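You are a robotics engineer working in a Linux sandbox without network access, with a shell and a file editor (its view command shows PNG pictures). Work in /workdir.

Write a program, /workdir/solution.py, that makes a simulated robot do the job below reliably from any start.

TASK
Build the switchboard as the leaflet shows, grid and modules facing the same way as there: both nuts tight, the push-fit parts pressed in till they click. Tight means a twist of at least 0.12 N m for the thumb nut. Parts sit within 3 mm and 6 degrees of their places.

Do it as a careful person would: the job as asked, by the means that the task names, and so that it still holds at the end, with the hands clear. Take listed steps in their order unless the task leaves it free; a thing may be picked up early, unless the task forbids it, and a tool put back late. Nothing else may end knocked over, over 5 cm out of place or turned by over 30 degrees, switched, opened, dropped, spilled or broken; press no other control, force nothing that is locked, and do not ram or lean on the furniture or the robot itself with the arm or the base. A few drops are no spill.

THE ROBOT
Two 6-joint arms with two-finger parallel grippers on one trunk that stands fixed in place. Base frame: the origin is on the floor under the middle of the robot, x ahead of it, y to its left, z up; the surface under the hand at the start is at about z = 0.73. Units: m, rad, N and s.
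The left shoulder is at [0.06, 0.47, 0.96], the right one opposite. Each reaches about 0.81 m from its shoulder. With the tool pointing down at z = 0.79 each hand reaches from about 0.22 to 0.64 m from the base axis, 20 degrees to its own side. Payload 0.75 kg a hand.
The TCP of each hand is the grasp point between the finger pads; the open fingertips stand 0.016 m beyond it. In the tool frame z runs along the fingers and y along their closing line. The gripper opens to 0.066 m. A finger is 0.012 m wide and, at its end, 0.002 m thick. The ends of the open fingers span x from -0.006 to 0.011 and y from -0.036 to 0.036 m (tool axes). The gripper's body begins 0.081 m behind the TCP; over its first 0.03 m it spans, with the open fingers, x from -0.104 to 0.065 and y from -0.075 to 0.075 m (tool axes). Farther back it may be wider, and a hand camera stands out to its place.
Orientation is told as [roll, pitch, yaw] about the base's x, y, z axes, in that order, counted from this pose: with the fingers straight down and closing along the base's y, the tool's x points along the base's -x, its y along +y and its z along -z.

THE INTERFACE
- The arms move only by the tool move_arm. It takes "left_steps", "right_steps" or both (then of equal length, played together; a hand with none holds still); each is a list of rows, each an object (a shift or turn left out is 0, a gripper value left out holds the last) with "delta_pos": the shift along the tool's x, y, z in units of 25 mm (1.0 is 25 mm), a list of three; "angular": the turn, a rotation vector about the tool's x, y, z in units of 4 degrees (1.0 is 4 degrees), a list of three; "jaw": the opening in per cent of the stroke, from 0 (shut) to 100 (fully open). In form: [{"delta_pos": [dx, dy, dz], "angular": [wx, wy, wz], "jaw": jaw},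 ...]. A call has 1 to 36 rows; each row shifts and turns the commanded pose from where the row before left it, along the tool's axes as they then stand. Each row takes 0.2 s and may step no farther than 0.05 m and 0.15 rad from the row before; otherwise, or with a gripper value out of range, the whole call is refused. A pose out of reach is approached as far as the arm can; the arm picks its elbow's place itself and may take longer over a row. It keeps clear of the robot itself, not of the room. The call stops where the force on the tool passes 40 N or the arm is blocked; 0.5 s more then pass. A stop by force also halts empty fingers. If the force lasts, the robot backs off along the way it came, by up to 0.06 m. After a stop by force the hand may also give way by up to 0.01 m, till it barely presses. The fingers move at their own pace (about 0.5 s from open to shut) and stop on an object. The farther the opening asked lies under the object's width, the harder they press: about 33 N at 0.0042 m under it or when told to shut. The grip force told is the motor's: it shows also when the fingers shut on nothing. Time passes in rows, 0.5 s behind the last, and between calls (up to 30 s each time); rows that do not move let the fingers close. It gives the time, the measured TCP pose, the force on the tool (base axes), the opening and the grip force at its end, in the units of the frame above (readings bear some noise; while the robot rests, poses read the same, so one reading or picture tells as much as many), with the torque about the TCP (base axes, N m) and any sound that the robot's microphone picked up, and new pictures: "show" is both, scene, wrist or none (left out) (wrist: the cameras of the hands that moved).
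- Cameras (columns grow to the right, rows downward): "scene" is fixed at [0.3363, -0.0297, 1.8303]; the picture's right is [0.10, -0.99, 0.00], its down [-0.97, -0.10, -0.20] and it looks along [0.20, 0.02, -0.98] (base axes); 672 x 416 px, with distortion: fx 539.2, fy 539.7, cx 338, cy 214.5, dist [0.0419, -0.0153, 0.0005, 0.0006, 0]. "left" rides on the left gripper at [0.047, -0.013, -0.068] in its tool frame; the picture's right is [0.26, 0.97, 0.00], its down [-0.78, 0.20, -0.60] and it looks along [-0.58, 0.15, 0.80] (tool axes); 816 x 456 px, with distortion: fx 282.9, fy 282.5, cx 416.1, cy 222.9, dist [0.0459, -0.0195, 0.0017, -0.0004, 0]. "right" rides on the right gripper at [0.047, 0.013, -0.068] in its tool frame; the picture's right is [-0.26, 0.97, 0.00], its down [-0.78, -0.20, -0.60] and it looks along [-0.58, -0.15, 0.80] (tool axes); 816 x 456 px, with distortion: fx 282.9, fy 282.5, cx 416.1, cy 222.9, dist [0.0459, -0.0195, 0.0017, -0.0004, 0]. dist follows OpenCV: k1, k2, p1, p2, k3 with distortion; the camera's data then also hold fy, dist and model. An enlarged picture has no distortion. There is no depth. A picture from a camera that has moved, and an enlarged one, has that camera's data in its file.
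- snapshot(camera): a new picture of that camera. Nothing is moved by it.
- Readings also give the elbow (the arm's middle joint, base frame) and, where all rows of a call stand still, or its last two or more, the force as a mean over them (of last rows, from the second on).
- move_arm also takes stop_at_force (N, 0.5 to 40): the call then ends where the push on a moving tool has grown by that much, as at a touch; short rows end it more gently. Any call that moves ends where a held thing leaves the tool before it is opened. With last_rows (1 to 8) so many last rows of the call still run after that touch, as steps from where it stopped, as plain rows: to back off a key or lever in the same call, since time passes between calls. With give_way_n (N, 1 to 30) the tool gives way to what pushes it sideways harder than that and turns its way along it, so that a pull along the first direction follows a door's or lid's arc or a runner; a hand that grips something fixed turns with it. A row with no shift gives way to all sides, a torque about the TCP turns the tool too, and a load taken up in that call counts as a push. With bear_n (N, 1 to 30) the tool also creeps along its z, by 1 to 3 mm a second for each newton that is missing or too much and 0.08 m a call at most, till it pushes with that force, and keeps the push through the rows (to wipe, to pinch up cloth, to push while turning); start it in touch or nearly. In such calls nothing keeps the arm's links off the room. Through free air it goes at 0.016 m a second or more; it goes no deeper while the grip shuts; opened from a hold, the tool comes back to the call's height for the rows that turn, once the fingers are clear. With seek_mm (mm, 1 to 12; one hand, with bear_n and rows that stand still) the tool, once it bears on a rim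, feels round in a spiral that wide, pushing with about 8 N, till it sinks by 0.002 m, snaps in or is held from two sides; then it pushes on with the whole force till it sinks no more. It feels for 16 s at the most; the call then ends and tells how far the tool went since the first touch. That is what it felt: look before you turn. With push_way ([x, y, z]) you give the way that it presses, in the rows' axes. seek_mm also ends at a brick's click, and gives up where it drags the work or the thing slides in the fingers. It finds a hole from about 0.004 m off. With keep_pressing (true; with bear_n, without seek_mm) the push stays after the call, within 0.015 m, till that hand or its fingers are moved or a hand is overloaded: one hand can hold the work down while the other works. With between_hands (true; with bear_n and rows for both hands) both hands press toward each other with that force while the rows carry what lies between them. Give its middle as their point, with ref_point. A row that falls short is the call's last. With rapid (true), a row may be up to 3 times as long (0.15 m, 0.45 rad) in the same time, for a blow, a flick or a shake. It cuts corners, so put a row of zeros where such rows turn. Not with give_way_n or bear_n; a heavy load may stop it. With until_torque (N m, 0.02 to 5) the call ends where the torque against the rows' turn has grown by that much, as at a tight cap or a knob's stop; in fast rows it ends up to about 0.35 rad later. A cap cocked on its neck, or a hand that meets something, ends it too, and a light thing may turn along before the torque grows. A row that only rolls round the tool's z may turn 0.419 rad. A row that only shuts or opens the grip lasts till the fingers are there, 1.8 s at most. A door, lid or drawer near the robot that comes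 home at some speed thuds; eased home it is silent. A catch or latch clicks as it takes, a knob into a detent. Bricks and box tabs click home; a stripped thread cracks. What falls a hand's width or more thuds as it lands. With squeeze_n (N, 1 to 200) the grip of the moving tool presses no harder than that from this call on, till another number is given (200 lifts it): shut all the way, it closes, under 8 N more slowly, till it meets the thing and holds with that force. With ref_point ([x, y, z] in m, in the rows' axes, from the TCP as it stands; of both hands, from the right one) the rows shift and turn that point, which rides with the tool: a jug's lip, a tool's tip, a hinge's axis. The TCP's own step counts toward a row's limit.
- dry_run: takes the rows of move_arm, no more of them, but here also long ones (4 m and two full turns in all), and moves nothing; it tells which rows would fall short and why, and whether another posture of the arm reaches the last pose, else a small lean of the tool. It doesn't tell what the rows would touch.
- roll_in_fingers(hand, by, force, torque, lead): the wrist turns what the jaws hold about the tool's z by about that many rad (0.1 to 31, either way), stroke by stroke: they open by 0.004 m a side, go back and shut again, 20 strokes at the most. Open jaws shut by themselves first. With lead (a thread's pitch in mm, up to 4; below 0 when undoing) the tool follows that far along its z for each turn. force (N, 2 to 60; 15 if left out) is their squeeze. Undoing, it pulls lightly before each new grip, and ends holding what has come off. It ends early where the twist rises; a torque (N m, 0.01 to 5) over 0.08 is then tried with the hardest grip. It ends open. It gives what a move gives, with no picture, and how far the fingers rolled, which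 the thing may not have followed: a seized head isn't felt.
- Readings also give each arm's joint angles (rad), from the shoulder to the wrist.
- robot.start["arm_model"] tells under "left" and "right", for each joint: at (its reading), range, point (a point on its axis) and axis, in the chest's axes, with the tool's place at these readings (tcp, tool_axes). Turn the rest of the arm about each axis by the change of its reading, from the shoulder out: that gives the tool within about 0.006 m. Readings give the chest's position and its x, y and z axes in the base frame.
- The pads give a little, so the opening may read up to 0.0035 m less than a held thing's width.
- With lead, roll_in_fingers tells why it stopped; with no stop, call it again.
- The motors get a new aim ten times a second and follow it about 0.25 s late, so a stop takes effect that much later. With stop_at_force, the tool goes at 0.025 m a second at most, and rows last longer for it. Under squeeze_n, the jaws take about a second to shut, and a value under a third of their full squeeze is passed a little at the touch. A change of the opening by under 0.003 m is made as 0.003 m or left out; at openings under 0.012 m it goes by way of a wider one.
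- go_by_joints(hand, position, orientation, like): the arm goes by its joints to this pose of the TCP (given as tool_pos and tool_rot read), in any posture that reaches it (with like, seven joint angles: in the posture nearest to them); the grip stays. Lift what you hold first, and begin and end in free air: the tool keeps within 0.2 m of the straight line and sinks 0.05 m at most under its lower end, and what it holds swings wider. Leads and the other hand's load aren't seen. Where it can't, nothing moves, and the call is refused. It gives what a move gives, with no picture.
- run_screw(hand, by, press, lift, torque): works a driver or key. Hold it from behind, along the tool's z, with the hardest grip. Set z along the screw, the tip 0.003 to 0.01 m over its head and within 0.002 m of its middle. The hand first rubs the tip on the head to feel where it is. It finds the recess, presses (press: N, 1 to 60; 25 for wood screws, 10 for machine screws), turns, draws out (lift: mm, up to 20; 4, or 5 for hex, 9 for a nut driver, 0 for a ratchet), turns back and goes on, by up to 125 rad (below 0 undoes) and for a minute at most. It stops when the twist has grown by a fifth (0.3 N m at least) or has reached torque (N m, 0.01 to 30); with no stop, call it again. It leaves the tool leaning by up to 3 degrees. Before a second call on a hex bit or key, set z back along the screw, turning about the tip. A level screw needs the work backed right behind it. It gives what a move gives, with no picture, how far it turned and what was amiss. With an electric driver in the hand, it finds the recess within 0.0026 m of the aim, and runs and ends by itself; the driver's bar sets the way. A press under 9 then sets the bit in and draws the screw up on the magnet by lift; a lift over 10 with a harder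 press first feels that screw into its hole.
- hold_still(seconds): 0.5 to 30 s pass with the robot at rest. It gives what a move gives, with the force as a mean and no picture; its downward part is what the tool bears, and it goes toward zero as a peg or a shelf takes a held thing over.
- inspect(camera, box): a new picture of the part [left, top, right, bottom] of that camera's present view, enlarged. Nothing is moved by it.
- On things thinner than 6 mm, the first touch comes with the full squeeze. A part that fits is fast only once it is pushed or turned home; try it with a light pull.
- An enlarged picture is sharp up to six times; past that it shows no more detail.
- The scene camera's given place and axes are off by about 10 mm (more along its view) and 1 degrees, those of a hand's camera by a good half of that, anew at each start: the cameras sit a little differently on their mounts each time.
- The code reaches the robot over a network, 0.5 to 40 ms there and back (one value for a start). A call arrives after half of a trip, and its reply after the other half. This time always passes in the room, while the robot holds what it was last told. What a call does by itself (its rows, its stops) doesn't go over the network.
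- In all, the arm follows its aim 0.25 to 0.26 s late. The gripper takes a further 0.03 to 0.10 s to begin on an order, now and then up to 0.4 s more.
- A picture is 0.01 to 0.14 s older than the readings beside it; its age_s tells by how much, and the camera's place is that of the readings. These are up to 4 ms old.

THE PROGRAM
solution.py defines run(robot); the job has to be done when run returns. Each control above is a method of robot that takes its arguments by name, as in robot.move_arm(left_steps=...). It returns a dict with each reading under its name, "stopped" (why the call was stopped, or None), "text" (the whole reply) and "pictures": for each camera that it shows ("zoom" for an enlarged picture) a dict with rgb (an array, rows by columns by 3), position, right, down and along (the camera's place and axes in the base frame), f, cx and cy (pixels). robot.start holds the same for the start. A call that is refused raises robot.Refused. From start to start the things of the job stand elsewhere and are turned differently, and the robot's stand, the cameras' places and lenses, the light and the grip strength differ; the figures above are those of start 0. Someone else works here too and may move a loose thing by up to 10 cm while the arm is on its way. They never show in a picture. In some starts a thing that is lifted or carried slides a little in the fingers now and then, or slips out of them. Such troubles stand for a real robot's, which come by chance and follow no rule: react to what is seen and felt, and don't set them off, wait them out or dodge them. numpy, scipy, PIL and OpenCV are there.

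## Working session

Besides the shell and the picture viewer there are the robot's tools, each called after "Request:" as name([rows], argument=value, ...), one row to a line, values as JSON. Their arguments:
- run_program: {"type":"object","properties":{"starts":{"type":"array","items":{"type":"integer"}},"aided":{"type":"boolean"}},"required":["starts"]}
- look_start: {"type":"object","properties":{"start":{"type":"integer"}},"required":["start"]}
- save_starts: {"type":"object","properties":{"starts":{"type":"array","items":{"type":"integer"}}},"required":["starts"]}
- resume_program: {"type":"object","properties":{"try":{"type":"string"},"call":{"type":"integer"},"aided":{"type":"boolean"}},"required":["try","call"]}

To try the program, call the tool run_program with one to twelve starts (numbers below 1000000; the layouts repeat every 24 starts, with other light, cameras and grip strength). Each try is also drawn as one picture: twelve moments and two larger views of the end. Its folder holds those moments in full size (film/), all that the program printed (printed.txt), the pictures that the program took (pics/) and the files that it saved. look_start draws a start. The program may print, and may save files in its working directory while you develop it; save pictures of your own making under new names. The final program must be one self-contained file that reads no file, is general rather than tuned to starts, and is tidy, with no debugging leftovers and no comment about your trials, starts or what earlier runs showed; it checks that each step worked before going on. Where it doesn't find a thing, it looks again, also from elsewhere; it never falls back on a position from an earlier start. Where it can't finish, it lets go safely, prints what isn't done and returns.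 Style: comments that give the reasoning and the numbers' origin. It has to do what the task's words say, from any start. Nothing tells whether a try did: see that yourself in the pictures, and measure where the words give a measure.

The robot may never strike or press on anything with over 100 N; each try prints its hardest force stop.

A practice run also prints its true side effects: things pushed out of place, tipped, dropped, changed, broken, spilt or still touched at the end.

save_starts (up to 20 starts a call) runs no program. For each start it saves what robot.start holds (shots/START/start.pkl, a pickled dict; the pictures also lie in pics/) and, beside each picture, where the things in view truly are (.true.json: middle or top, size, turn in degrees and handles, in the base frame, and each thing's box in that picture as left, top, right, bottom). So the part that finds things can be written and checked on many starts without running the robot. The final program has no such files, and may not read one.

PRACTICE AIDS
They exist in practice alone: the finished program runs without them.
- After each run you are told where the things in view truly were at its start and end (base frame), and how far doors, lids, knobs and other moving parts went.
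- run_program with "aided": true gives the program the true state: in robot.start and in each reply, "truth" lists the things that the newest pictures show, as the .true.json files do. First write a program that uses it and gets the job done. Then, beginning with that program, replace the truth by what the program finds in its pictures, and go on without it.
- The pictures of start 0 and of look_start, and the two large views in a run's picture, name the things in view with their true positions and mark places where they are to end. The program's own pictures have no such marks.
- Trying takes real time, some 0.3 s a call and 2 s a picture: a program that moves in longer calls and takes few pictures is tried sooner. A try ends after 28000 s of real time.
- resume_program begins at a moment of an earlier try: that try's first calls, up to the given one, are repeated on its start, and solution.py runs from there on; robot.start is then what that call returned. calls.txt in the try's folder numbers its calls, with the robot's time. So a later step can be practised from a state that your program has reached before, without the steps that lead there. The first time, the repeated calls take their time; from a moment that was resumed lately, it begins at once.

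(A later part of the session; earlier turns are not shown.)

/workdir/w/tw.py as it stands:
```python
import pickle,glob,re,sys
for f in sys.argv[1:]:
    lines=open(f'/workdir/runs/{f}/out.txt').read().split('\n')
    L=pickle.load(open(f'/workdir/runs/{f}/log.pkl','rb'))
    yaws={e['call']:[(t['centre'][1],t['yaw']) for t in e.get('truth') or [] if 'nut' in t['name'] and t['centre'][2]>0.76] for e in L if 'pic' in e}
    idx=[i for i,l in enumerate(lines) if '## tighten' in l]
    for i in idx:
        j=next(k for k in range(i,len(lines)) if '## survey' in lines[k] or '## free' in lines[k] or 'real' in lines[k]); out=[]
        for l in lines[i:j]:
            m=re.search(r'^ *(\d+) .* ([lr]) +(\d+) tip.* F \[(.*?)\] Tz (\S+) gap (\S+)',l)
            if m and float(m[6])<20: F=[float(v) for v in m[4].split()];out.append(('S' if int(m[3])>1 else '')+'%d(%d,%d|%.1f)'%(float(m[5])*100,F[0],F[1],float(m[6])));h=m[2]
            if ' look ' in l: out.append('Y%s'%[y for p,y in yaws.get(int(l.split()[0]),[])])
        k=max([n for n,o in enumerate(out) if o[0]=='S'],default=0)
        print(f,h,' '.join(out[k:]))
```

Request:
run_program(starts=[126,127,128,129,130,131,132,133,134,135,136,137], aided=true)

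```text
start 126: the program ran to its end; ended at 1315 s after 1335 calls; force stops 0; side effects: none; picture: runs/064_start126/film.png
truly, at the start (base frame, m): switchboard case middle [0.628, -0.015, 0.755], turned -85.0 degrees; module grid middle [0.72, 0.224, 0.737], turned -88.0 degrees; red terminal bar middle [0.486, 0.022, 0.738], turned -118.0 degrees; black terminal bar middle [0.45, -0.08, 0.738], turned -96.0 degrees; thumb nut middle [0.411, -0.014, 0.735], turned -85.0 degrees; thumb nut middle [0.396, -0.139, 0.735], turned -93.0 degrees; pilot module middle [0.549, -0.287, 0.746], turned -72.0 degrees; switch module middle [0.482, 0.209, 0.747], turned -89.0 degrees; switch module middle [0.569, 0.264, 0.747], turned -64.0 degrees; fan regulator middle [0.581, -0.196, 0.749], turned -89.0 degrees; fuse module middle [0.566, -0.338, 0.746], turned -109.0 degrees; switch module middle [0.578, 0.205, 0.747], turned -87.0 degrees; outlet module middle [0.399, 0.266, 0.745], turned -116.0 degrees; outlet module middle [0.455, 0.142, 0.745], turned -101.0 degrees; switch module middle [0.539, 0.158, 0.747], turned -84.0 degrees; regulator knob middle [0.446, -0.214, 0.737], turned -85.0 degrees
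truly, at the end (base frame, m): switchboard case middle [0.343, -0.009, 0.755], turned -91.0 degrees; module grid middle [0.344, -0.008, 0.773], turned -91.0 degrees; thumb nut middle [0.341, -0.095, 0.775], turned -33.0 degrees; pilot module middle [0.38, 0.053, 0.774], turned -91.0 degrees; switch module middle [0.379, 0.028, 0.775], turned -91.0 degrees; switch module middle [0.31, 0.055, 0.775], turned -91.0 degrees; fan regulator middle [0.378, -0.035, 0.777], turned -91.0 degrees; fuse module middle [0.377, -0.072, 0.775], turned -91.0 degrees; switch module middle [0.379, 0.002, 0.775], turned -92.0 degrees; outlet module middle [0.308, -0.032, 0.773], turned -91.0 degrees; outlet module middle [0.309, 0.017, 0.773], turned -91.0 degrees; switch module middle [0.307, -0.07, 0.775], turned -92.0 degrees; regulator knob middle [0.378, -0.035, 0.795], turned -56.0 degrees; cover plate middle [0.343, -0.009, 0.777], turned -91.0 degrees
left to do 0 fast 13 pops 0 [('regulator', [0.788, 0.802]), ('cover pla', [0.766, 0.788])]

start 127: the program ran to its end; ended at 1204 s after 1215 calls; force stops 0; side effects: none; picture: runs/064_start127/film.png
truly, at the start (base frame, m): switchboard case middle [0.615, -0.006, 0.755], turned -101.0 degrees; module grid middle [0.699, 0.273, 0.737], turned -86.0 degrees; red terminal bar middle [0.476, 0.122, 0.738], turned -92.0 degrees; black terminal bar middle [0.454, -0.048, 0.738], turned -110.0 degrees; thumb nut middle [0.437, -0.108, 0.735], turned -101.0 degrees; thumb nut middle [0.455, -0.19, 0.735], turned -123.0 degrees; pilot module middle [0.566, -0.236, 0.746], turned -88.0 degrees; switch module middle [0.462, 0.314, 0.747], turned -130.0 degrees; switch module middle [0.469, 0.248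, 0.747], turned -89.0 degrees; fan regulator middle [0.569, -0.179, 0.749], turned -101.0 degrees; fuse module middle [0.528, -0.33, 0.746], turned -77.0 degrees; switch module middle [0.547, 0.197, 0.747], turned -89.0 degrees; outlet module middle [0.41, 0.186, 0.745], turned -89.0 degrees; outlet module middle [0.389, 0.124, 0.745], turned -91.0 degrees; switch module middle [0.526, 0.153, 0.747], turned -96.0 degrees; regulator knob middle [0.402, -0.171, 0.737], turned -108.0 degrees
truly, at the end (base frame, m): switchboard case middle [0.351, 0.0, 0.755], turned -90.0 degrees; module grid middle [0.351, 0.001, 0.773], turned -91.0 degrees; thumb nut middle [0.35, -0.086, 0.775], turned -102.0 degrees; pilot module middle [0.387, 0.063, 0.774], turned -90.0 degrees; switch module middle [0.315, -0.061, 0.775], turned -90.0 degrees; switch module middle [0.386, 0.012, 0.775], turned -91.0 degrees; fan regulator middle [0.386, -0.025, 0.777], turned -90.0 degrees; fuse module middle [0.385, -0.062, 0.775], turned -91.0 degrees; switch module middle [0.386, 0.037, 0.775], turned -91.0 degrees; outlet module middle [0.316, -0.023, 0.773], turned -91.0 degrees; outlet module middle [0.316, 0.026, 0.773], turned -91.0 degrees; switch module middle [0.317, 0.064, 0.775], turned -90.0 degrees; regulator knob middle [0.386, -0.025, 0.795], turned -77.0 degrees; cover plate middle [0.351, 0.0, 0.777], turned -91.0 degrees
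left to do 0 fast 13 pops 0 [('regulator', [0.788, 0.802]), ('cover pla', [0.766, 0.788])]

start 128: the program ran to its end; ended at 1309 s after 1339 calls; force stops 0; side effects: none; picture: runs/064_start128/film.png
truly, at the start (base frame, m): switchboard case middle [0.635, -0.024, 0.755], turned -88.0 degrees; module grid middle [0.711, 0.201, 0.737], turned -93.0 degrees; red terminal bar middle [0.497, 0.119, 0.738], turned -78.0 degrees; black terminal bar middle [0.469, 0.04, 0.738], turned -94.0 degrees; thumb nut middle [0.508, -0.02, 0.735], turned -51.0 degrees; thumb nut middle [0.408, -0.165, 0.735], turned -59.0 degrees; pilot module middle [0.554, -0.248, 0.746], turned -76.0 degrees; switch module middle [0.67, 0.356, 0.747], turned -112.0 degrees; switch module middle [0.47, 0.249, 0.747], turned -94.0 degrees; fan regulator middle [0.554, -0.187, 0.749], turned -74.0 degrees; fuse module middle [0.519, -0.334, 0.746], turned -87.0 degrees; switch module middle [0.561, 0.204, 0.747], turned -75.0 degrees; outlet module middle [0.494, 0.313, 0.745], turned -75.0 degrees; outlet module middle [0.366, 0.116, 0.745], turned -80.0 degrees; switch module middle [0.564, 0.132, 0.747], turned -76.0 degrees; regulator knob middle [0.396, -0.229, 0.737], turned -98.0 degrees
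truly, at the end (base frame, m): switchboard case middle [0.355, -0.007, 0.755], turned -88.0 degrees; module grid middle [0.355, -0.006, 0.773], turned -88.0 degrees; thumb nut middle [0.358, -0.093, 0.775], turned 14.0 degrees; pilot module middle [0.388, 0.058, 0.774], turned -88.0 degrees; switch module middle [0.322, -0.069, 0.775], turned -88.0 degrees; switch module middle [0.318, 0.056, 0.775], turned -88.0 degrees; fan regulator middle [0.39, -0.03, 0.777], turned -88.0 degrees; fuse module middle [0.392, -0.067, 0.775], turned -88.0 degrees; switch module middle [0.389, 0.032, 0.775], turned -88.0 degrees; outlet module middle [0.32, -0.031, 0.773], turned -89.0 degrees; outlet module middle [0.319, 0.018, 0.773], turned -88.0 degrees; switch module middle [0.389, 0.006, 0.775], turned -88.0 degrees; regulator knob middle [0.39, -0.03, 0.795], turned -35.0 degrees; cover plate middle [0.355, -0.007, 0.777], turned -88.0 degrees
left to do 0 fast 13 pops 0 [('regulator', [0.788, 0.802]), ('cover pla', [0.766, 0.788])]

start 129: the program ran to its end; ended at 1425 s after 1432 calls; force stops 0; side effects: none; picture: runs/064_start129/film.png
truly, at the start (base frame, m): switchboard case middle [0.633, -0.012, 0.755], turned -69.0 degrees; module grid middle [0.696, 0.27, 0.737], turned -100.0 degrees; red terminal bar middle [0.452, -0.08, 0.738], turned -82.0 degrees; black terminal bar middle [0.494, -0.057, 0.738], turned -85.0 degrees; thumb nut middle [0.414, -0.104, 0.735], turned -84.0 degrees; thumb nut middle [0.456, -0.191, 0.735], turned -95.0 degrees; pilot module middle [0.564, -0.235, 0.746], turned -80.0 degrees; switch module middle [0.543, 0.337, 0.747], turned -79.0 degrees; switch module middle [0.49, 0.201, 0.747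], turned -114.0 degrees; fan regulator middle [0.553, -0.182, 0.749], turned -88.0 degrees; fuse module middle [0.562, -0.362, 0.746], turned -117.0 degrees; switch module middle [0.559, 0.198, 0.747], turned -95.0 degrees; outlet module middle [0.385, 0.213, 0.745], turned -119.0 degrees; outlet module middle [0.445, 0.131, 0.745], turned -79.0 degrees; switch module middle [0.457, 0.063, 0.747], turned -61.0 degrees; regulator knob middle [0.391, -0.142, 0.737], turned -96.0 degrees
truly, at the end (base frame, m): switchboard case middle [0.355, -0.016, 0.755], turned -90.0 degrees; module grid middle [0.354, -0.015, 0.773], turned -90.0 degrees; thumb nut middle [0.354, -0.102, 0.775], turned -56.0 degrees; pilot module middle [0.389, 0.047, 0.774], turned -90.0 degrees; switch module middle [0.319, 0.047, 0.775], turned -90.0 degrees; switch module middle [0.389, -0.005, 0.775], turned -90.0 degrees; fan regulator middle [0.389, -0.041, 0.777], turned -90.0 degrees; fuse module middle [0.389, -0.078, 0.775], turned -90.0 degrees; switch module middle [0.319, -0.078, 0.775], turned -90.0 degrees; outlet module middle [0.319, -0.04, 0.773], turned -91.0 degrees; outlet module middle [0.319, 0.009, 0.773], turned -90.0 degrees; switch module middle [0.389, 0.021, 0.775], turned -91.0 degrees; regulator knob middle [0.389, -0.041, 0.795], turned -65.0 degrees; cover plate middle [0.355, -0.016, 0.777], turned -90.0 degrees
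left to do 0 fast 13 pops 0 [('regulator', [0.788, 0.802]), ('cover pla', [0.766, 0.788])]

start 130: the program ran to its end; ended at 1802 s after 1741 calls; force stops 0; side effects: none; picture: runs/064_start130/film.png
truly, at the start (base frame, m): switchboard case middle [0.615, -0.014, 0.755], turned -95.0 degrees; module grid middle [0.694, 0.259, 0.737], turned -98.0 degrees; red terminal bar middle [0.459, -0.003, 0.738], turned -97.0 degrees; black terminal bar middle [0.498, -0.048, 0.738], turned -85.0 degrees; thumb nut middle [0.505, -0.151, 0.735], turned -80.0 degrees; thumb nut middle [0.538, -0.218, 0.735], turned -97.0 degrees; pilot module middle [0.58, -0.296, 0.746], turned -57.0 degrees; switch module middle [0.559, 0.315, 0.747], turned -107.0 degrees; switch module middle [0.504, 0.189, 0.747], turned -118.0 degrees; fan regulator middle [0.435, -0.096, 0.749], turned -57.0 degrees; fuse module middle [0.449, -0.304, 0.746], turned -99.0 degrees; switch module middle [0.486, 0.126, 0.747], turned -81.0 degrees; outlet module middle [0.483, 0.274, 0.745], turned -95.0 degrees; outlet module middle [0.41, 0.173, 0.745], turned -92.0 degrees; switch module middle [0.572, 0.149, 0.747], turned -91.0 degrees; regulator knob middle [0.487, -0.206, 0.737], turned -82.0 degrees
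truly, at the end (base frame, m): switchboard case middle [0.344, -0.006, 0.755], turned -90.0 degrees; module grid middle [0.343, -0.005, 0.773], turned -90.0 degrees; thumb nut middle [0.344, -0.092, 0.775], turned -75.0 degrees; pilot module middle [0.378, 0.057, 0.774], turned -89.0 degrees; switch module middle [0.308, 0.058, 0.775], turned -90.0 degrees; switch module middle [0.378, 0.032, 0.775], turned -90.0 degrees; fan regulator middle [0.378, -0.031, 0.777], turned -90.0 degrees; fuse module middle [0.378, -0.068, 0.775], turned -90.0 degrees; switch module middle [0.378, 0.006, 0.775], turned -90.0 degrees; outlet module middle [0.308, 0.02, 0.773], turned -90.0 degrees; outlet module middle [0.308, -0.029, 0.773], turned -90.0 degrees; switch module middle [0.308, -0.067, 0.775], turned -90.0 degrees; regulator knob middle [0.378, -0.031, 0.795], turned -45.0 degrees; cover plate middle [0.344, -0.006, 0.777], turned -90.0 degrees
A part has popped loose.
A part has popped loose.
A part has popped loose.
left to do 0 fast 13 pops 3 [('regulator', [0.788, 0.802]), ('cover pla', [0.766, 0.788])]

start 131: the program ran to its end; ended at 1277 s after 1302 calls; force stops 0; side effects: none; picture: runs/064_start131/film.png
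truly, at the start (base frame, m): switchboard case middle [0.625, -0.028, 0.755], turned -97.0 degrees; module grid middle [0.704, 0.24, 0.737], turned -92.0 degrees; red terminal bar middle [0.474, 0.021, 0.738], turned -125.0 degrees; black terminal bar middle [0.469, -0.078, 0.738], turned -105.0 degrees; thumb nut middle [0.472, -0.148, 0.735], turned -74.0 degrees; thumb nut middle [0.393, -0.061, 0.735], turned -100.0 degrees; pilot module middle [0.591, -0.289, 0.746], turned -98.0 degrees; switch module middle [0.581, 0.312, 0.747], turned -88.0 degrees; switch module middle [0.484, 0.254, 0.747], turned -104.0 degrees; fan regulator middle [0.555, -0.186, 0.749], turned -63.0 degrees; fuse module middle [0.439, -0.295, 0.746], turned -93.0 degrees; switch module middle [0.571, 0.211, 0.747], turned -88.0 degrees; outlet module middle [0.502, 0.33, 0.745], turned -83.0 degrees; outlet module middle [0.465, 0.19, 0.745], turned -125.0 degrees; switch module middle [0.567, 0.128, 0.747], turned -129.0 degrees; regulator knob middle [0.433, -0.237, 0.737], turned -112.0 degrees
truly, at the end (base frame, m): switchboard case middle [0.353, 0.0, 0.755], turned -91.0 degrees; module grid middle [0.352, 0.001, 0.773], turned -91.0 degrees; thumb nut middle [0.352, -0.086, 0.775], turned -61.0 degrees; pilot module middle [0.389, 0.063, 0.774], turned -90.0 degrees; switch module middle [0.316, -0.061, 0.775], turned -92.0 degrees; switch module middle [0.388, 0.011, 0.775], turned -91.0 degrees; fan regulator middle [0.387, -0.026, 0.777], turned -91.0 degrees; fuse module middle [0.386, -0.062, 0.775], turned -91.0 degrees; switch module middle [0.388, 0.037, 0.775], turned -91.0 degrees; outlet module middle [0.318, 0.026, 0.773], turned -91.0 degrees; outlet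 module middle [0.317, -0.023, 0.773], turned -91.0 degrees; switch module middle [0.319, 0.064, 0.775], turned -91.0 degrees; regulator knob middle [0.387, -0.026, 0.795], turned -22.0 degrees; cover plate middle [0.353, 0.0, 0.777], turned -91.0 degrees
left to do 0 fast 13 pops 0 [('regulator', [0.788, 0.802]), ('cover pla', [0.766, 0.788])]

start 132: the program ran to its end; ended at 1403 s after 1384 calls; force stops 0; side effects: none; picture: runs/064_start132/film.png
truly, at the start (base frame, m): switchboard case middle [0.643, -0.014, 0.755], turned -107.0 degrees; module grid middle [0.696, 0.223, 0.737], turned -90.0 degrees; red terminal bar middle [0.495, 0.131, 0.738], turned -116.0 degrees; black terminal bar middle [0.5, 0.027, 0.738], turned -90.0 degrees; thumb nut middle [0.479, -0.137, 0.735], turned -81.0 degrees; thumb nut middle [0.444, -0.111, 0.735], turned -114.0 degrees; pilot module middle [0.576, -0.308, 0.746], turned -80.0 degrees; switch module middle [0.66, 0.361, 0.747], turned -65.0 degrees; switch module middle [0.566, 0.25, 0.747], turned -84.0 degrees; fan regulator middle [0.568, -0.196, 0.749], turned -85.0 degrees; fuse module middle [0.509, -0.317, 0.746], turned -99.0 degrees; switch module middle [0.579, 0.199, 0.747], turned -85.0 degrees; outlet module middle [0.366, 0.167, 0.745], turned -53.0 degrees; outlet module middle [0.476, 0.253, 0.745], turned -59.0 degrees; switch module middle [0.566, 0.154, 0.747], turned -92.0 degrees; regulator knob middle [0.383, -0.189, 0.737], turned -81.0 degrees
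truly, at the end (base frame, m): switchboard case middle [0.346, 0.005, 0.755], turned -91.0 degrees; module grid middle [0.346, 0.006, 0.773], turned -90.0 degrees; pilot module middle [0.382, 0.068, 0.774], turned -90.0 degrees; switch module middle [0.311, -0.056, 0.775], turned -91.0 degrees; switch module middle [0.381, 0.017, 0.775], turned -91.0 degrees; fan regulator middle [0.381, -0.02, 0.777], turned -90.0 degrees; fuse module middle [0.381, -0.057, 0.775], turned -91.0 degrees; switch module middle [0.381, 0.042, 0.775], turned -90.0 degrees; outlet module middle [0.311, -0.018, 0.773], turned -91.0 degrees; outlet module middle [0.311, 0.031, 0.773], turned -90.0 degrees; switch module middle [0.312, 0.069, 0.775], turned -90.0 degrees; regulator knob middle [0.381, -0.02, 0.795], turned -22.0 degrees; cover plate middle [0.346, 0.005, 0.777], turned -90.0 degrees
left to do 0 fast 13 pops 0 [('regulator', [0.788, 0.802]), ('cover pla', [0.766, 0.788])]

start 133: the program ran to its end; ended at 1283 s after 1228 calls; force stops 0; side effects: none; picture: runs/064_start133/film.png
truly, at the start (base frame, m): switchboard case middle [0.624, 0.0, 0.755], turned -100.0 degrees; module grid middle [0.722, 0.231, 0.737], turned -89.0 degrees; red terminal bar middle [0.433, -0.014, 0.738], turned -72.0 degrees; black terminal bar middle [0.508, -0.064, 0.738], turned -89.0 degrees; thumb nut middle [0.463, -0.086, 0.735], turned -71.0 degrees; thumb nut middle [0.412, -0.12, 0.735], turned -94.0 degrees; pilot module middle [0.547, -0.253, 0.746], turned -102.0 degrees; switch module middle [0.615, 0.359, 0.747], turned -86.0 degrees; switch module middle [0.467, 0.262, 0.747], turned -108.0 degrees; fan regulator middle [0.559, -0.174,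 0.749], turned -85.0 degrees; fuse module middle [0.512, -0.337, 0.746], turned -82.0 degrees; switch module middle [0.607, 0.226, 0.747], turned -105.0 degrees; outlet module middle [0.385, 0.269, 0.745], turned -105.0 degrees; outlet module middle [0.396, 0.173, 0.745], turned -80.0 degrees; switch module middle [0.488, 0.026, 0.747], turned -97.0 degrees; regulator knob middle [0.368, -0.192, 0.737], turned -91.0 degrees
truly, at the end (base frame, m): switchboard case middle [0.348, 0.005, 0.755], turned -92.0 degrees; module grid middle [0.349, 0.006, 0.773], turned -92.0 degrees; pilot module middle [0.386, 0.067, 0.774], turned -91.0 degrees; switch module middle [0.312, -0.056, 0.775], turned -93.0 degrees; switch module middle [0.316, 0.069, 0.775], turned -92.0 degrees; fan regulator middle [0.383, -0.021, 0.777], turned -92.0 degrees; fuse module middle [0.382, -0.058, 0.775], turned -92.0 degrees; switch module middle [0.385, 0.041, 0.775], turned -92.0 degrees; outlet module middle [0.313, -0.018, 0.773], turned -92.0 degrees; outlet module middle [0.315, 0.031, 0.773], turned -92.0 degrees; switch module middle [0.384, 0.015, 0.775], turned -92.0 degrees; regulator knob middle [0.383, -0.021, 0.795], turned -33.0 degrees; cover plate middle [0.348, 0.005, 0.777], turned -92.0 degrees
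left to do 0 fast 13 pops 0 [('regulator', [0.788, 0.802]), ('cover pla', [0.766, 0.788])]

start 134: the program ran to its end; ended at 1319 s after 1317 calls; force stops 0; side effects: none; picture: runs/064_start134/film.png
truly, at the start (base frame, m): switchboard case middle [0.636, -0.009, 0.755], turned -100.0 degrees; module grid middle [0.685, 0.221, 0.737], turned -93.0 degrees; red terminal bar middle [0.496, 0.043, 0.738], turned -75.0 degrees; black terminal bar middle [0.452, -0.05, 0.738], turned -92.0 degrees; thumb nut middle [0.451, -0.133, 0.735], turned -91.0 degrees; thumb nut middle [0.497, -0.222, 0.735], turned -91.0 degrees; pilot module middle [0.545, -0.285, 0.746], turned -65.0 degrees; switch module middle [0.515, 0.323, 0.747], turned -64.0 degrees; switch module middle [0.552, 0.262, 0.747], turned -104.0 degrees; fan regulator middle [0.548, -0.202, 0.749], turned -102.0 degrees; fuse module middle [0.469, -0.314, 0.746], turned -104.0 degrees; switch module middle [0.491, 0.153, 0.747], turned -79.0 degrees; outlet module middle [0.41, 0.226, 0.745], turned -120.0 degrees; outlet module middle [0.417, 0.113, 0.745], turned -117.0 degrees; switch module middle [0.558, 0.17, 0.747], turned -90.0 degrees; regulator knob middle [0.388, -0.13, 0.737], turned -113.0 degrees
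truly, at the end (base frame, m): switchboard case middle [0.356, -0.001, 0.755], turned -92.0 degrees; module grid middle [0.355, 0.0, 0.773], turned -92.0 degrees; thumb nut middle [0.352, -0.087, 0.775], turned -63.0 degrees; pilot module middle [0.392, 0.061, 0.774], turned -92.0 degrees; switch module middle [0.39, 0.01, 0.775], turned -92.0 degrees; switch module middle [0.322, 0.064, 0.775], turned -92.0 degrees; fan regulator middle [0.389, -0.027, 0.777], turned -92.0 degrees; fuse module middle [0.388, -0.064, 0.775], turned -92.0 degrees; switch module middle [0.391, 0.035, 0.775], turned -93.0 degrees; outlet module middle [0.319, -0.023, 0.773], turned -92.0 degrees; outlet module middle [0.321, 0.026, 0.773], turned -92.0 degrees; switch module middle [0.318, -0.061, 0.775], turned -92.0 degrees; regulator knob middle [0.389, -0.027, 0.795], turned -111.0 degrees; cover plate middle [0.356, -0.001, 0.777], turned -92.0 degrees
left to do 0 fast 13 pops 0 [('regulator', [0.788, 0.802]), ('cover pla', [0.766, 0.788])]

start 135: the program ran to its end; ended at 1389 s after 1441 calls; force stops 0; side effects: none; picture: runs/064_start135/film.png
truly, at the start (base frame, m): switchboard case middle [0.632, 0.015, 0.755], turned -90.0 degrees; module grid middle [0.698, 0.234, 0.737], turned -90.0 degrees; red terminal bar middle [0.455, 0.069, 0.738], turned -93.0 degrees; black terminal bar middle [0.513, -0.002, 0.738], turned -98.0 degrees; thumb nut middle [0.425, -0.039, 0.735], turned -98.0 degrees; thumb nut middle [0.573, -0.25, 0.735], turned -93.0 degrees; pilot module middle [0.546, -0.144, 0.746], turned -102.0 degrees; switch module middle [0.647, 0.361, 0.747], turned -89.0 degrees; switch module middle [0.507, 0.175, 0.747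], turned -114.0 degrees; fan regulator middle [0.433, -0.112, 0.749], turned -69.0 degrees; fuse module middle [0.52, -0.327, 0.746], turned -96.0 degrees; switch module middle [0.54, 0.247, 0.747], turned -72.0 degrees; outlet module middle [0.467, 0.317, 0.745], turned -54.0 degrees; outlet module middle [0.435, 0.142, 0.745], turned -99.0 degrees; switch module middle [0.511, 0.072, 0.747], turned -98.0 degrees; regulator knob middle [0.49, -0.279, 0.737], turned -92.0 degrees
truly, at the end (base frame, m): switchboard case middle [0.354, 0.0, 0.755], turned -91.0 degrees; module grid middle [0.354, 0.0, 0.773], turned -91.0 degrees; thumb nut middle [0.353, -0.086, 0.775], turned -107.0 degrees; pilot module middle [0.39, 0.062, 0.774], turned -91.0 degrees; switch module middle [0.318, -0.061, 0.775], turned -92.0 degrees; switch module middle [0.32, 0.064, 0.775], turned -91.0 degrees; fan regulator middle [0.389, -0.026, 0.777], turned -91.0 degrees; fuse module middle [0.388, -0.063, 0.775], turned -91.0 degrees; switch module middle [0.39, 0.037, 0.775], turned -91.0 degrees; outlet module middle [0.319, -0.023, 0.773], turned -92.0 degrees; outlet module middle [0.32, 0.026, 0.773], turned -91.0 degrees; switch module middle [0.39, 0.011, 0.775], turned -91.0 degrees; regulator knob middle [0.389, -0.026, 0.795], turned -64.0 degrees; cover plate middle [0.354, 0.0, 0.777], turned -91.0 degrees
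left to do 0 fast 13 pops 0 [('regulator', [0.788, 0.802]), ('cover pla', [0.766, 0.788])]

start 136: the program ran to its end; ended at 1402 s after 1374 calls; force stops 0; side effects: none; picture: runs/064_start136/film.png
truly, at the start (base frame, m): switchboard case middle [0.601, -0.021, 0.755], turned -92.0 degrees; module grid middle [0.702, 0.229, 0.737], turned -84.0 degrees; red terminal bar middle [0.443, 0.04, 0.738], turned -95.0 degrees; black terminal bar middle [0.476, -0.08, 0.738], turned -71.0 degrees; thumb nut middle [0.462, -0.153, 0.735], turned -92.0 degrees; thumb nut middle [0.433, -0.196, 0.735], turned -112.0 degrees; pilot module middle [0.567, -0.291, 0.746], turned -87.0 degrees; switch module middle [0.548, 0.321, 0.747], turned -81.0 degrees; switch module middle [0.584, 0.255, 0.747], turned -91.0 degrees; fan regulator middle [0.549, -0.184, 0.749], turned -84.0 degrees; fuse module middle [0.493, -0.328, 0.746], turned -95.0 degrees; switch module middle [0.555, 0.204, 0.747], turned -99.0 degrees; outlet module middle [0.396, 0.178, 0.745], turned -87.0 degrees; outlet module middle [0.466, 0.247, 0.745], turned -77.0 degrees; switch module middle [0.502, 0.121, 0.747], turned -97.0 degrees; regulator knob middle [0.487, -0.283, 0.737], turned -110.0 degrees
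truly, at the end (base frame, m): switchboard case middle [0.355, -0.004, 0.755], turned -91.0 degrees; module grid middle [0.355, -0.003, 0.773], turned -92.0 degrees; thumb nut middle [0.353, -0.09, 0.775], turned -88.0 degrees; pilot module middle [0.392, 0.059, 0.774], turned -91.0 degrees; switch module middle [0.391, 0.033, 0.775], turned -91.0 degrees; switch module middle [0.318, -0.064, 0.775], turned -92.0 degrees; fan regulator middle [0.389, -0.03, 0.777], turned -91.0 degrees; fuse module middle [0.388, -0.066, 0.775], turned -92.0 degrees; switch module middle [0.39, 0.007, 0.775], turned -92.0 degrees; outlet module middle [0.321, 0.023, 0.773], turned -92.0 degrees; outlet module middle [0.319, -0.026, 0.773], turned -92.0 degrees; switch module middle [0.322, 0.061, 0.775], turned -91.0 degrees; regulator knob middle [0.389, -0.03, 0.795], turned -78.0 degrees; cover plate middle [0.355, -0.004, 0.777], turned -91.0 degrees
left to do 0 fast 13 pops 0 [('regulator', [0.788, 0.802]), ('cover pla', [0.766, 0.788])]

start 137: the program ran to its end; ended at 1545 s after 1514 calls; force stops 0; side effects: none; picture: runs/064_start137/film.png
truly, at the start (base frame, m): switchboard case middle [0.644, -0.015, 0.755], turned -112.0 degrees; module grid middle [0.708, 0.269, 0.737], turned -80.0 degrees; red terminal bar middle [0.458, 0.054, 0.738], turned -95.0 degrees; black terminal bar middle [0.458, -0.026, 0.738], turned -101.0 degrees; thumb nut middle [0.462, -0.129, 0.735], turned -62.0 degrees; thumb nut middle [0.508, -0.218, 0.735], turned -59.0 degrees; pilot module middle [0.561, -0.259, 0.746], turned -92.0 degrees; switch module middle [0.542, 0.314, 0.747], turned -115.0 degrees; switch module middle [0.505, 0.254,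 0.747], turned -74.0 degrees; fan regulator middle [0.563, -0.202, 0.749], turned -89.0 degrees; fuse module middle [0.533, -0.342, 0.746], turned -110.0 degrees; switch module middle [0.57, 0.217, 0.747], turned -86.0 degrees; outlet module middle [0.408, 0.275, 0.745], turned -69.0 degrees; outlet module middle [0.477, 0.184, 0.745], turned -51.0 degrees; switch module middle [0.494, 0.121, 0.747], turned -91.0 degrees; regulator knob middle [0.477, -0.297, 0.737], turned -55.0 degrees
truly, at the end (base frame, m): switchboard case middle [0.348, 0.006, 0.755], turned -92.0 degrees; module grid middle [0.348, 0.007, 0.773], turned -92.0 degrees; pilot module middle [0.385, 0.068, 0.774], turned -92.0 degrees; switch module middle [0.316, 0.071, 0.775], turned -92.0 degrees; switch module middle [0.311, -0.054, 0.775], turned -92.0 degrees; fan regulator middle [0.382, -0.02, 0.777], turned -92.0 degrees; fuse module middle [0.381, -0.057, 0.775], turned -92.0 degrees; switch module middle [0.384, 0.042, 0.775], turned -92.0 degrees; outlet module middle [0.312, -0.016, 0.773], turned -92.0 degrees; outlet module middle [0.314, 0.033, 0.773], turned -92.0 degrees; switch module middle [0.383, 0.017, 0.775], turned -92.0 degrees; regulator knob middle [0.382, -0.02, 0.795], turned -23.0 degrees; cover plate middle [0.348, 0.006, 0.777], turned -92.0 degrees
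A part has popped loose.
left to do 0 fast 13 pops 1 [('regulator', [0.788, 0.802]), ('cover pla', [0.766, 0.788])]
```

```bash
cd /workdir; python w/tw.py $(cd runs; ls -d 064_start*) | sed 's/([-0-9]*,[-0-9]*|/(/g' | cut -c1-330; grep -l -i crack runs/064_*/out.txt; for d in runs/064_*; do echo $d $(grep -c "Setback" $d/out.txt) $(grep -o "heard.*" $d/out.txt | sed 's/[0-9.]//g' | sort | uniq -c | tr '\n' ';' | cut -c1-300); grep "PRINT Setback" $d/out.txt; done
```

```text
064_start126 r S2(14.1) Y[-20.0] 2(13.9) 10(13.9) 12(13.9) 20(13.9) 21(14.0) 28(14.0) 22(14.0) 33(14.1) Y[-33.0]
064_start126 l S-6(14.2) Y[-33.0, -126.0] 0(14.0) 10(13.9) 15(13.9) 25(14.0) 26(14.0) 30(14.0) Y[-33.0, -132.0]
064_start127 r S5(14.1) Y[-95.0] -4(14.9) 13(14.9) 9(14.9) 8(14.7) 4(14.5) -2(14.4) -1(14.1) 2(13.9) 17(13.9) 16(13.9) 19(13.9) 24(13.9) 28(13.9) 28(14.1) Y[-104.0]
064_start127 l S4(14.3) Y[151.0, -101.0] 2(13.9) 9(13.9) 17(13.9) 22(13.9) 19(13.9) 22(13.9) 27(14.1) 34(14.1) Y[136.0, -101.0]
064_start128 r S4(14.0) Y[23.0] 0(14.0) 20(14.0) 20(14.0) 21(14.0) 24(14.0) 34(14.0) Y[14.0]
064_start128 l S1(14.0) Y[14.0, -75.0] -1(14.0) 10(14.0) 12(14.0) 23(14.0) 21(14.0) 27(14.0) 21(14.0) 28(14.0) Y[14.0, -91.0]
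064_start129 r S-6(14.0) Y[-45.0] -1(14.6) 1(14.6) 7(14.6) 3(14.3) 0(14.0) 7(14.0) 14(13.8) 16(13.8) 18(13.8) 22(14.0) 28(14.0) 25(14.0) Y[-56.0]
064_start129 l S4(14.3) Y[11.0, -56.0] -3(14.0) 17(13.8) 15(13.8) 17(13.8) 23(13.8) 22(14.0) 26(14.0) 28(14.0) Y[-2.0, -56.0]
064_start130 r S5(14.0) Y[-63.0] 0(14.0) 18(14.0) 19(14.0) 27(14.0) 23(14.0) 22(14.0) 25(14.0) 30(14.0) Y[-78.0]
064_start130 l S1(14.0) Y[-92.0, -75.0] -6(14.0) 7(14.0) 11(14.0) 11(14.0) 12(14.0) 19(14.0) 19(14.0) 28(14.0) 24(14.0) 31(14.0) Y[-110.0, -75.0]
064_start131 r S-4(14.1) Y[-47.0] 5(14.1) 15(14.1) 16(14.1) 23(14.1) 23(14.1) 24(14.1) 26(14.1) 33(14.1) Y[-61.0]
064_start131 l S-2(14.1) Y[-61.0, 161.0] -1(14.8) 13(14.8) 8(14.8) 3(14.4) 4(14.4) 3(14.1) 4(14.1) 10(14.1) 18(14.1) 20(14.1) 16(14.1) 28(14.1) 30(14.1) 30(14.1) Y[-61.0, 150.0]
064_start132 r S5(14.3) Y[-95.0] -3(14.0) 12(14.0) 20(14.0) 14(14.0) 23(14.0) 20(14.0) 27(14.0) 26(14.0) 28(14.0) Y[-109.0]
064_start132 l S0(14.0) Y[-105.0, -109.0] 1(14.7) 8(14.7) 7(14.7) -1(14.3) 1(14.0) 3(14.0) 13(14.0) 20(14.0) 17(14.0) 21(14.0) 20(14.0) 28(14.0) 28(14.0) Y[-118.0, -109.0]
064_start133 r S1(14.0) Y[-91.0] 5(14.0) 16(14.0) 21(14.0) 26(14.0) 25(14.0) 25(14.0) Y[-104.0]
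064_start133 l S1(14.0) Y[42.0, -104.0] -5(14.0) 10(14.0) 17(14.0) 19(14.0) 21(14.0) 25(14.0) 25(14.0) 32(14.0) Y[32.0, -104.0]
064_start134 r S-4(14.3) Y[-56.0] -1(13.8) 16(13.8) 17(14.0) 23(14.0) 28(14.0) 26(14.0) Y[-63.0]
064_start134 l S2(14.0) Y[-29.0, -63.0] -2(13.8) 15(13.8) 12(13.8) 19(13.8) 21(13.8) 23(14.0) 23(14.0) 30(14.0) Y[-43.0, -63.0]
064_start135 r S1(14.0) Y[-91.0] 0(13.9) 11(13.9) 18(13.9) 16(13.9) 18(14.0) 22(14.0) 23(14.0) 24(14.0) 28(14.0) Y[-107.0]
064_start135 l S2(14.2) Y[-107.0, -59.0] 1(14.8) 9(14.6) 6(14.6) 3(14.2) 1(14.0) 12(14.0) 15(13.9) 21(13.9) 17(13.9) 23(14.0) 19(14.0) 28(14.0) 31(14.0) Y[-107.0, -72.0]
064_start136 r S-3(14.3) Y[-70.0] 1(14.0) 15(13.8) 7(13.8) 14(14.0) 22(13.8) 18(14.0) 24(14.0) 27(14.0) 28(14.0) Y[-88.0]
064_start136 l S1(14.3) Y[7.0, -88.0] -3(13.8) 9(13.8) 13(13.8) 17(13.8) 18(14.0) 21(14.0) 26(14.0) 25(14.0) 30(14.0) Y[-10.0, -88.0]
064_start137 r S5(14.2) Y[-43.0] 0(14.9) 8(14.6) 8(14.6) 2(14.4) 2(14.2) 3(13.9) 10(13.9) 18(13.9) 20(13.9) 28(13.9) 27(13.9) Y[-50.0]
064_start137 l S8(14.2) Y[-59.0, -50.0] 1(13.9) 12(13.9) 16(13.9) 14(13.9) 17(13.9) 17(13.9) 24(13.9) 23(13.9) 28(14.2) Y[-76.0, -50.0]
runs/064_start126 0 13 heard: snap;
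runs/064_start127 0 13 heard: snap;
runs/064_start128 1 13 heard: snap;
  89   74.4 PRINT Setback: the red bar is not where it was.
runs/064_start129 1 13 heard: snap;
 479  456.6 PRINT Setback: the grid is not where it was.
runs/064_start130 9 3 heard: pop; 16 heard: snap;
  73   66.8 PRINT Setback: the regulator slipped out of the fingers.
 927  982.4 PRINT Setback: the regulator is not in the fingers as it should be.
 989 1042.9 PRINT Setback: the fingers did not close on the switch.
1099 1138.3 PRINT Setback: the switch slipped out of the fingers.
1239 1273.6 PRINT Setback: the pilot slipped out of the fingers.
1267 1305.2 PRINT Setback: the pilot slipped out of the fingers.
1369 1436.2 PRINT Setback: the pilot is not in the fingers as it should be.
1646 1702.8 PRINT Setback: there was another pop as the cover was pressed.
1695 1752.4 PRINT Setback: the knob did not click.
runs/064_start131 1 13 heard: snap;
 964  952.9 PRINT Setback: the switch is not where it was.
runs/064_start132 1 13 heard: snap;
 893  929.4 PRINT Setback: the regulator is not in the fingers as it should be.
runs/064_start133 0 13 heard: snap;
runs/064_start134 1 13 heard: snap;
 243  229.2 PRINT Setback: the red bar is not where it was.
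runs/064_start135 1 13 heard: snap;
  60   53.5 PRINT Setback: the regulator is not where it was.
runs/064_start136 2 13 heard: snap;
 538  549.6 PRINT Setback: the nut is not where it was.
1270 1275.7 PRINT Setback: the knob slipped out of the fingers.
runs/064_start137 2 1 heard: pop; 14 heard: snap;
 969  996.1 PRINT Setback: the switch slipped out of the fingers.
1137 1163.2 PRINT Setback: the switch is not where it was.
```

```bash
cd /workdir && cat w/snd.sh; w/snd.sh 064_start130 | tail -70 | cut -c1-200; echo; w/snd.sh 064_start137 | tail -25 | cut -c1-200
```

```text
#!/bin/bash
grep -E "heard|REL|TRUTH|## (press|secure|insert|pick)|=====|PRINT|${2:-xxxx}" runs/$1/out.txt | sed 's/dq .*//; s/trim.*//; s/Tz.*//; s/err \[[^]]*\]//; s/  */ /g' | cut -c1-130
1532 1590.1 ## pick cover@(580,-250) right c0.7 lean6 w24
1541 1600.8 ===== insert
1541 1600.8 ## insert right cover@(580,-249)
1543 1606.3 REL cover [ 1.2 -1. 36.5 0.3 0. -0.1]
1545 1607.8 REL cover [ 1.5 -1.8 11.5 0.2 -0.3 0.1]
1549 1610.4 REL cover [-0.5 -0.8 5.9 -0.5 0.2 -0. ]
1553 1613.1 REL cover [-0.2 -0.2 5.9 0.3 -0.1 0. ]
1558 1617.3 REL cover [ 0.3 0.3 1.5 -0.2 -0.2 0.1]
1558 1617.3 TRUTH cover plate [0.343, -0.005, 0.778] -90.0 0 [0.767, 0.789]
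1558 1617.3 ## press cover@(343,0)
1560 1619.2 REL cover [ 0.3 0.3 1.4 -0.2 -0.2 0.1]
1585 1645.2 move_arm {} | None | heard: snap
1591 1650.1 REL cover [ 0.6 0.6 0.1 -0. -0. 0.1]
1591 1650.1 TRUTH cover plate [0.344, -0.006, 0.777] -90.0 0 [0.766, 0.788]
1596 1654.5 ===== advance 15 knob
1596 1654.5 ## pick knob@(451,-160) right c0.0 lean0 w24
1605 1664.4 ===== insert
1605 1664.4 ## insert right knob@(448,-161)
1607 1667.6 REL knob [ 0.1 2.3 38.7 0.6 -0.5 120.1]
1609 1669.1 REL knob [ 0. -0.3 15.1 -0.1 -0.6 120.2]
1613 1671.8 REL knob [ 0.3 0.1 9.8 0.1 -0. 120.1]
1616 1673.7 REL knob [ 0.1 0.2 3.9 0. -0.1 119.9]
1618 1675.7 move_arm {} | None | heard: pop
1623 1679.8 REL knob [ 0.2 -0.1 1.2 -0.4 -0. 0. ]
1623 1679.8 TRUTH regulator knob [0.378, -0.031, 0.796] -48.0 0 [0.789, 0.803]
1627 1683.9 ===== advance 15 knob
1627 1683.9 ## secure
1627 1683.9 PRINT A part has popped loose.
1627 1683.9 ## press cover@(344,0)
1629 1689.0 REL cover [ 0.6 0.8 -0.1 -0.1 -0. 0. ]
1640 1698.0 move_arm {} | None | heard: snap
1641 1698.8 go_by_joints {'hand': 'right'} | None | heard: pop
1646 1702.8 REL cover [ 0.7 0.5 -0. -0. 0. 0.1]
1646 1702.8 TRUTH cover plate [0.344, -0.006, 0.777] -90.0 0 [0.766, 0.787]
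1646 1702.8 PRINT Setback: there was another pop as the cover was pressed.
1648 1705.5 ===== freed
1652 1709.7 ===== advance 15 knob
1652 1709.7 ## secure
1652 1709.7 PRINT A part has popped loose.
1652 1709.7 ## press cover@(344,0)
1654 1714.8 REL cover [ 0.5 0.6 -0.1 -0.1 -0. 0.1]
1670 1727.8 move_arm {} | None | heard: snap
1676 1732.7 REL cover [ 0.6 0.5 -0. -0. 0. 0.1]
1676 1732.7 TRUTH cover plate [0.344, -0.006, 0.777] -90.0 0 [0.766, 0.788]
1680 1737.0 ===== advance 15 knob
1680 1737.0 ## press knob@(378,-25)
1682 1741.8 REL knob [ 0.1 -0.2 1.3 -0.4 0.3 0.1]
1689 1747.6 move_arm {} | None | heard: pop
1695 1752.4 REL knob [-0.3 -0. 1.5 -0.2 0. -0. ]
1695 1752.4 TRUTH regulator knob [0.378, -0.03, 0.796] -45.0 0 [0.789, 0.803]
1695 1752.4 PRINT Setback: the knob did not click.
1697 1755.0 ===== freed
1701 1758.9 ===== advance 15 knob
1701 1758.9 ## secure
1701 1758.9 PRINT A part has popped loose.
1701 1758.9 ## press cover@(344,0)
1703 1764.1 REL cover [ 0.5 0.6 -0.1 -0.1 -0. 0.1]
1715 1773.8 move_arm {} | None | heard: snap
1721 1778.7 REL cover [ 0.5 0.5 -0. -0.1 0. 0.1]
1721 1778.7 TRUTH cover plate [0.344, -0.006, 0.777] -90.0 0 [0.766, 0.788]
1725 1783.0 ===== advance 15 knob
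1725 1783.0 ## press knob@(378,-25)
1727 1787.8 REL knob [-0.3 -0. 1.3 -0.3 0.1 0.1]
1733 1792.8 move_arm {} | None | heard: snap
1739 1797.4 REL knob [ 0. -0. 0. -0. 0. 0.]
1739 1797.4 TRUTH regulator knob [0.378, -0.031, 0.795] -45.0 0 [0.788, 0.802]
1741 1801.6 TRUTH regulator knob [0.378, -0.031, 0.795] -45.0 0 [0.788, 0.802]
1741 1801.6 TRUTH cover plate [0.344, -0.006, 0.777] -90.0 0 [0.766, 0.788]
1741 1801.6 PRINT left to do 0 fast 13 pops 3 [('regulator', [0.788, 0.802]), ('cover pla', [0.766, 0.788])]
1741 1801.6 ===== end

1446 1480.8 ===== advance 14 cover
1446 1480.8 ## secure
1446 1480.8 PRINT A part has popped loose.
1446 1480.8 ## press cover@(348,9)
1448 1485.8 REL cover [ 0.7 0.7 -0.3 -0.5 -0. 0.1]
1464 1499.5 move_arm {} | None | heard: snap
1470 1504.5 REL cover [ 0.4 0.5 -0.1 -0.1 -0. 0.2]
1470 1504.5 TRUTH cover plate [0.348, 0.006, 0.777] -92.0 0 [0.766, 0.788]
1474 1508.7 ===== advance 14 cover
1477 1508.7 ===== advance 15 knob
1477 1508.7 ## pick knob@(450,-139) right c0.1 lean6 w24
1486 1519.5 ===== insert
1486 1519.5 ## insert right knob@(451,-139)
1488 1522.5 REL knob [ 0.5 -0.5 39.3 -0.1 0.1 119.9]
1490 1524.1 REL knob [ -1.2 -0.3 17.6 0.4 0.9 120.2]
1494 1526.9 REL knob [ -0.2 0.8 11.3 0.9 0.9 119.9]
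1498 1529.7 REL knob [ 0.1 -0.4 9.9 0.4 0.6 120. ]
1501 1531.8 REL knob [ -0.4 -0. 4.7 0.2 0.1 120. ]
1507 1536.7 move_arm {} | None | heard: snap
1512 1540.9 REL knob [-0. -0. -0. -0. 0. 0.]
1512 1540.9 TRUTH regulator knob [0.382, -0.02, 0.795] -23.0 0 [0.788, 0.802]
1514 1545.1 TRUTH regulator knob [0.382, -0.02, 0.795] -23.0 0 [0.788, 0.802]
1514 1545.1 TRUTH cover plate [0.348, 0.006, 0.777] -92.0 0 [0.766, 0.788]
1514 1545.1 PRINT left to do 0 fast 13 pops 1 [('regulator', [0.788, 0.802]), ('cover pla', [0.766, 0.788])]
1514 1545.1 ===== end
```

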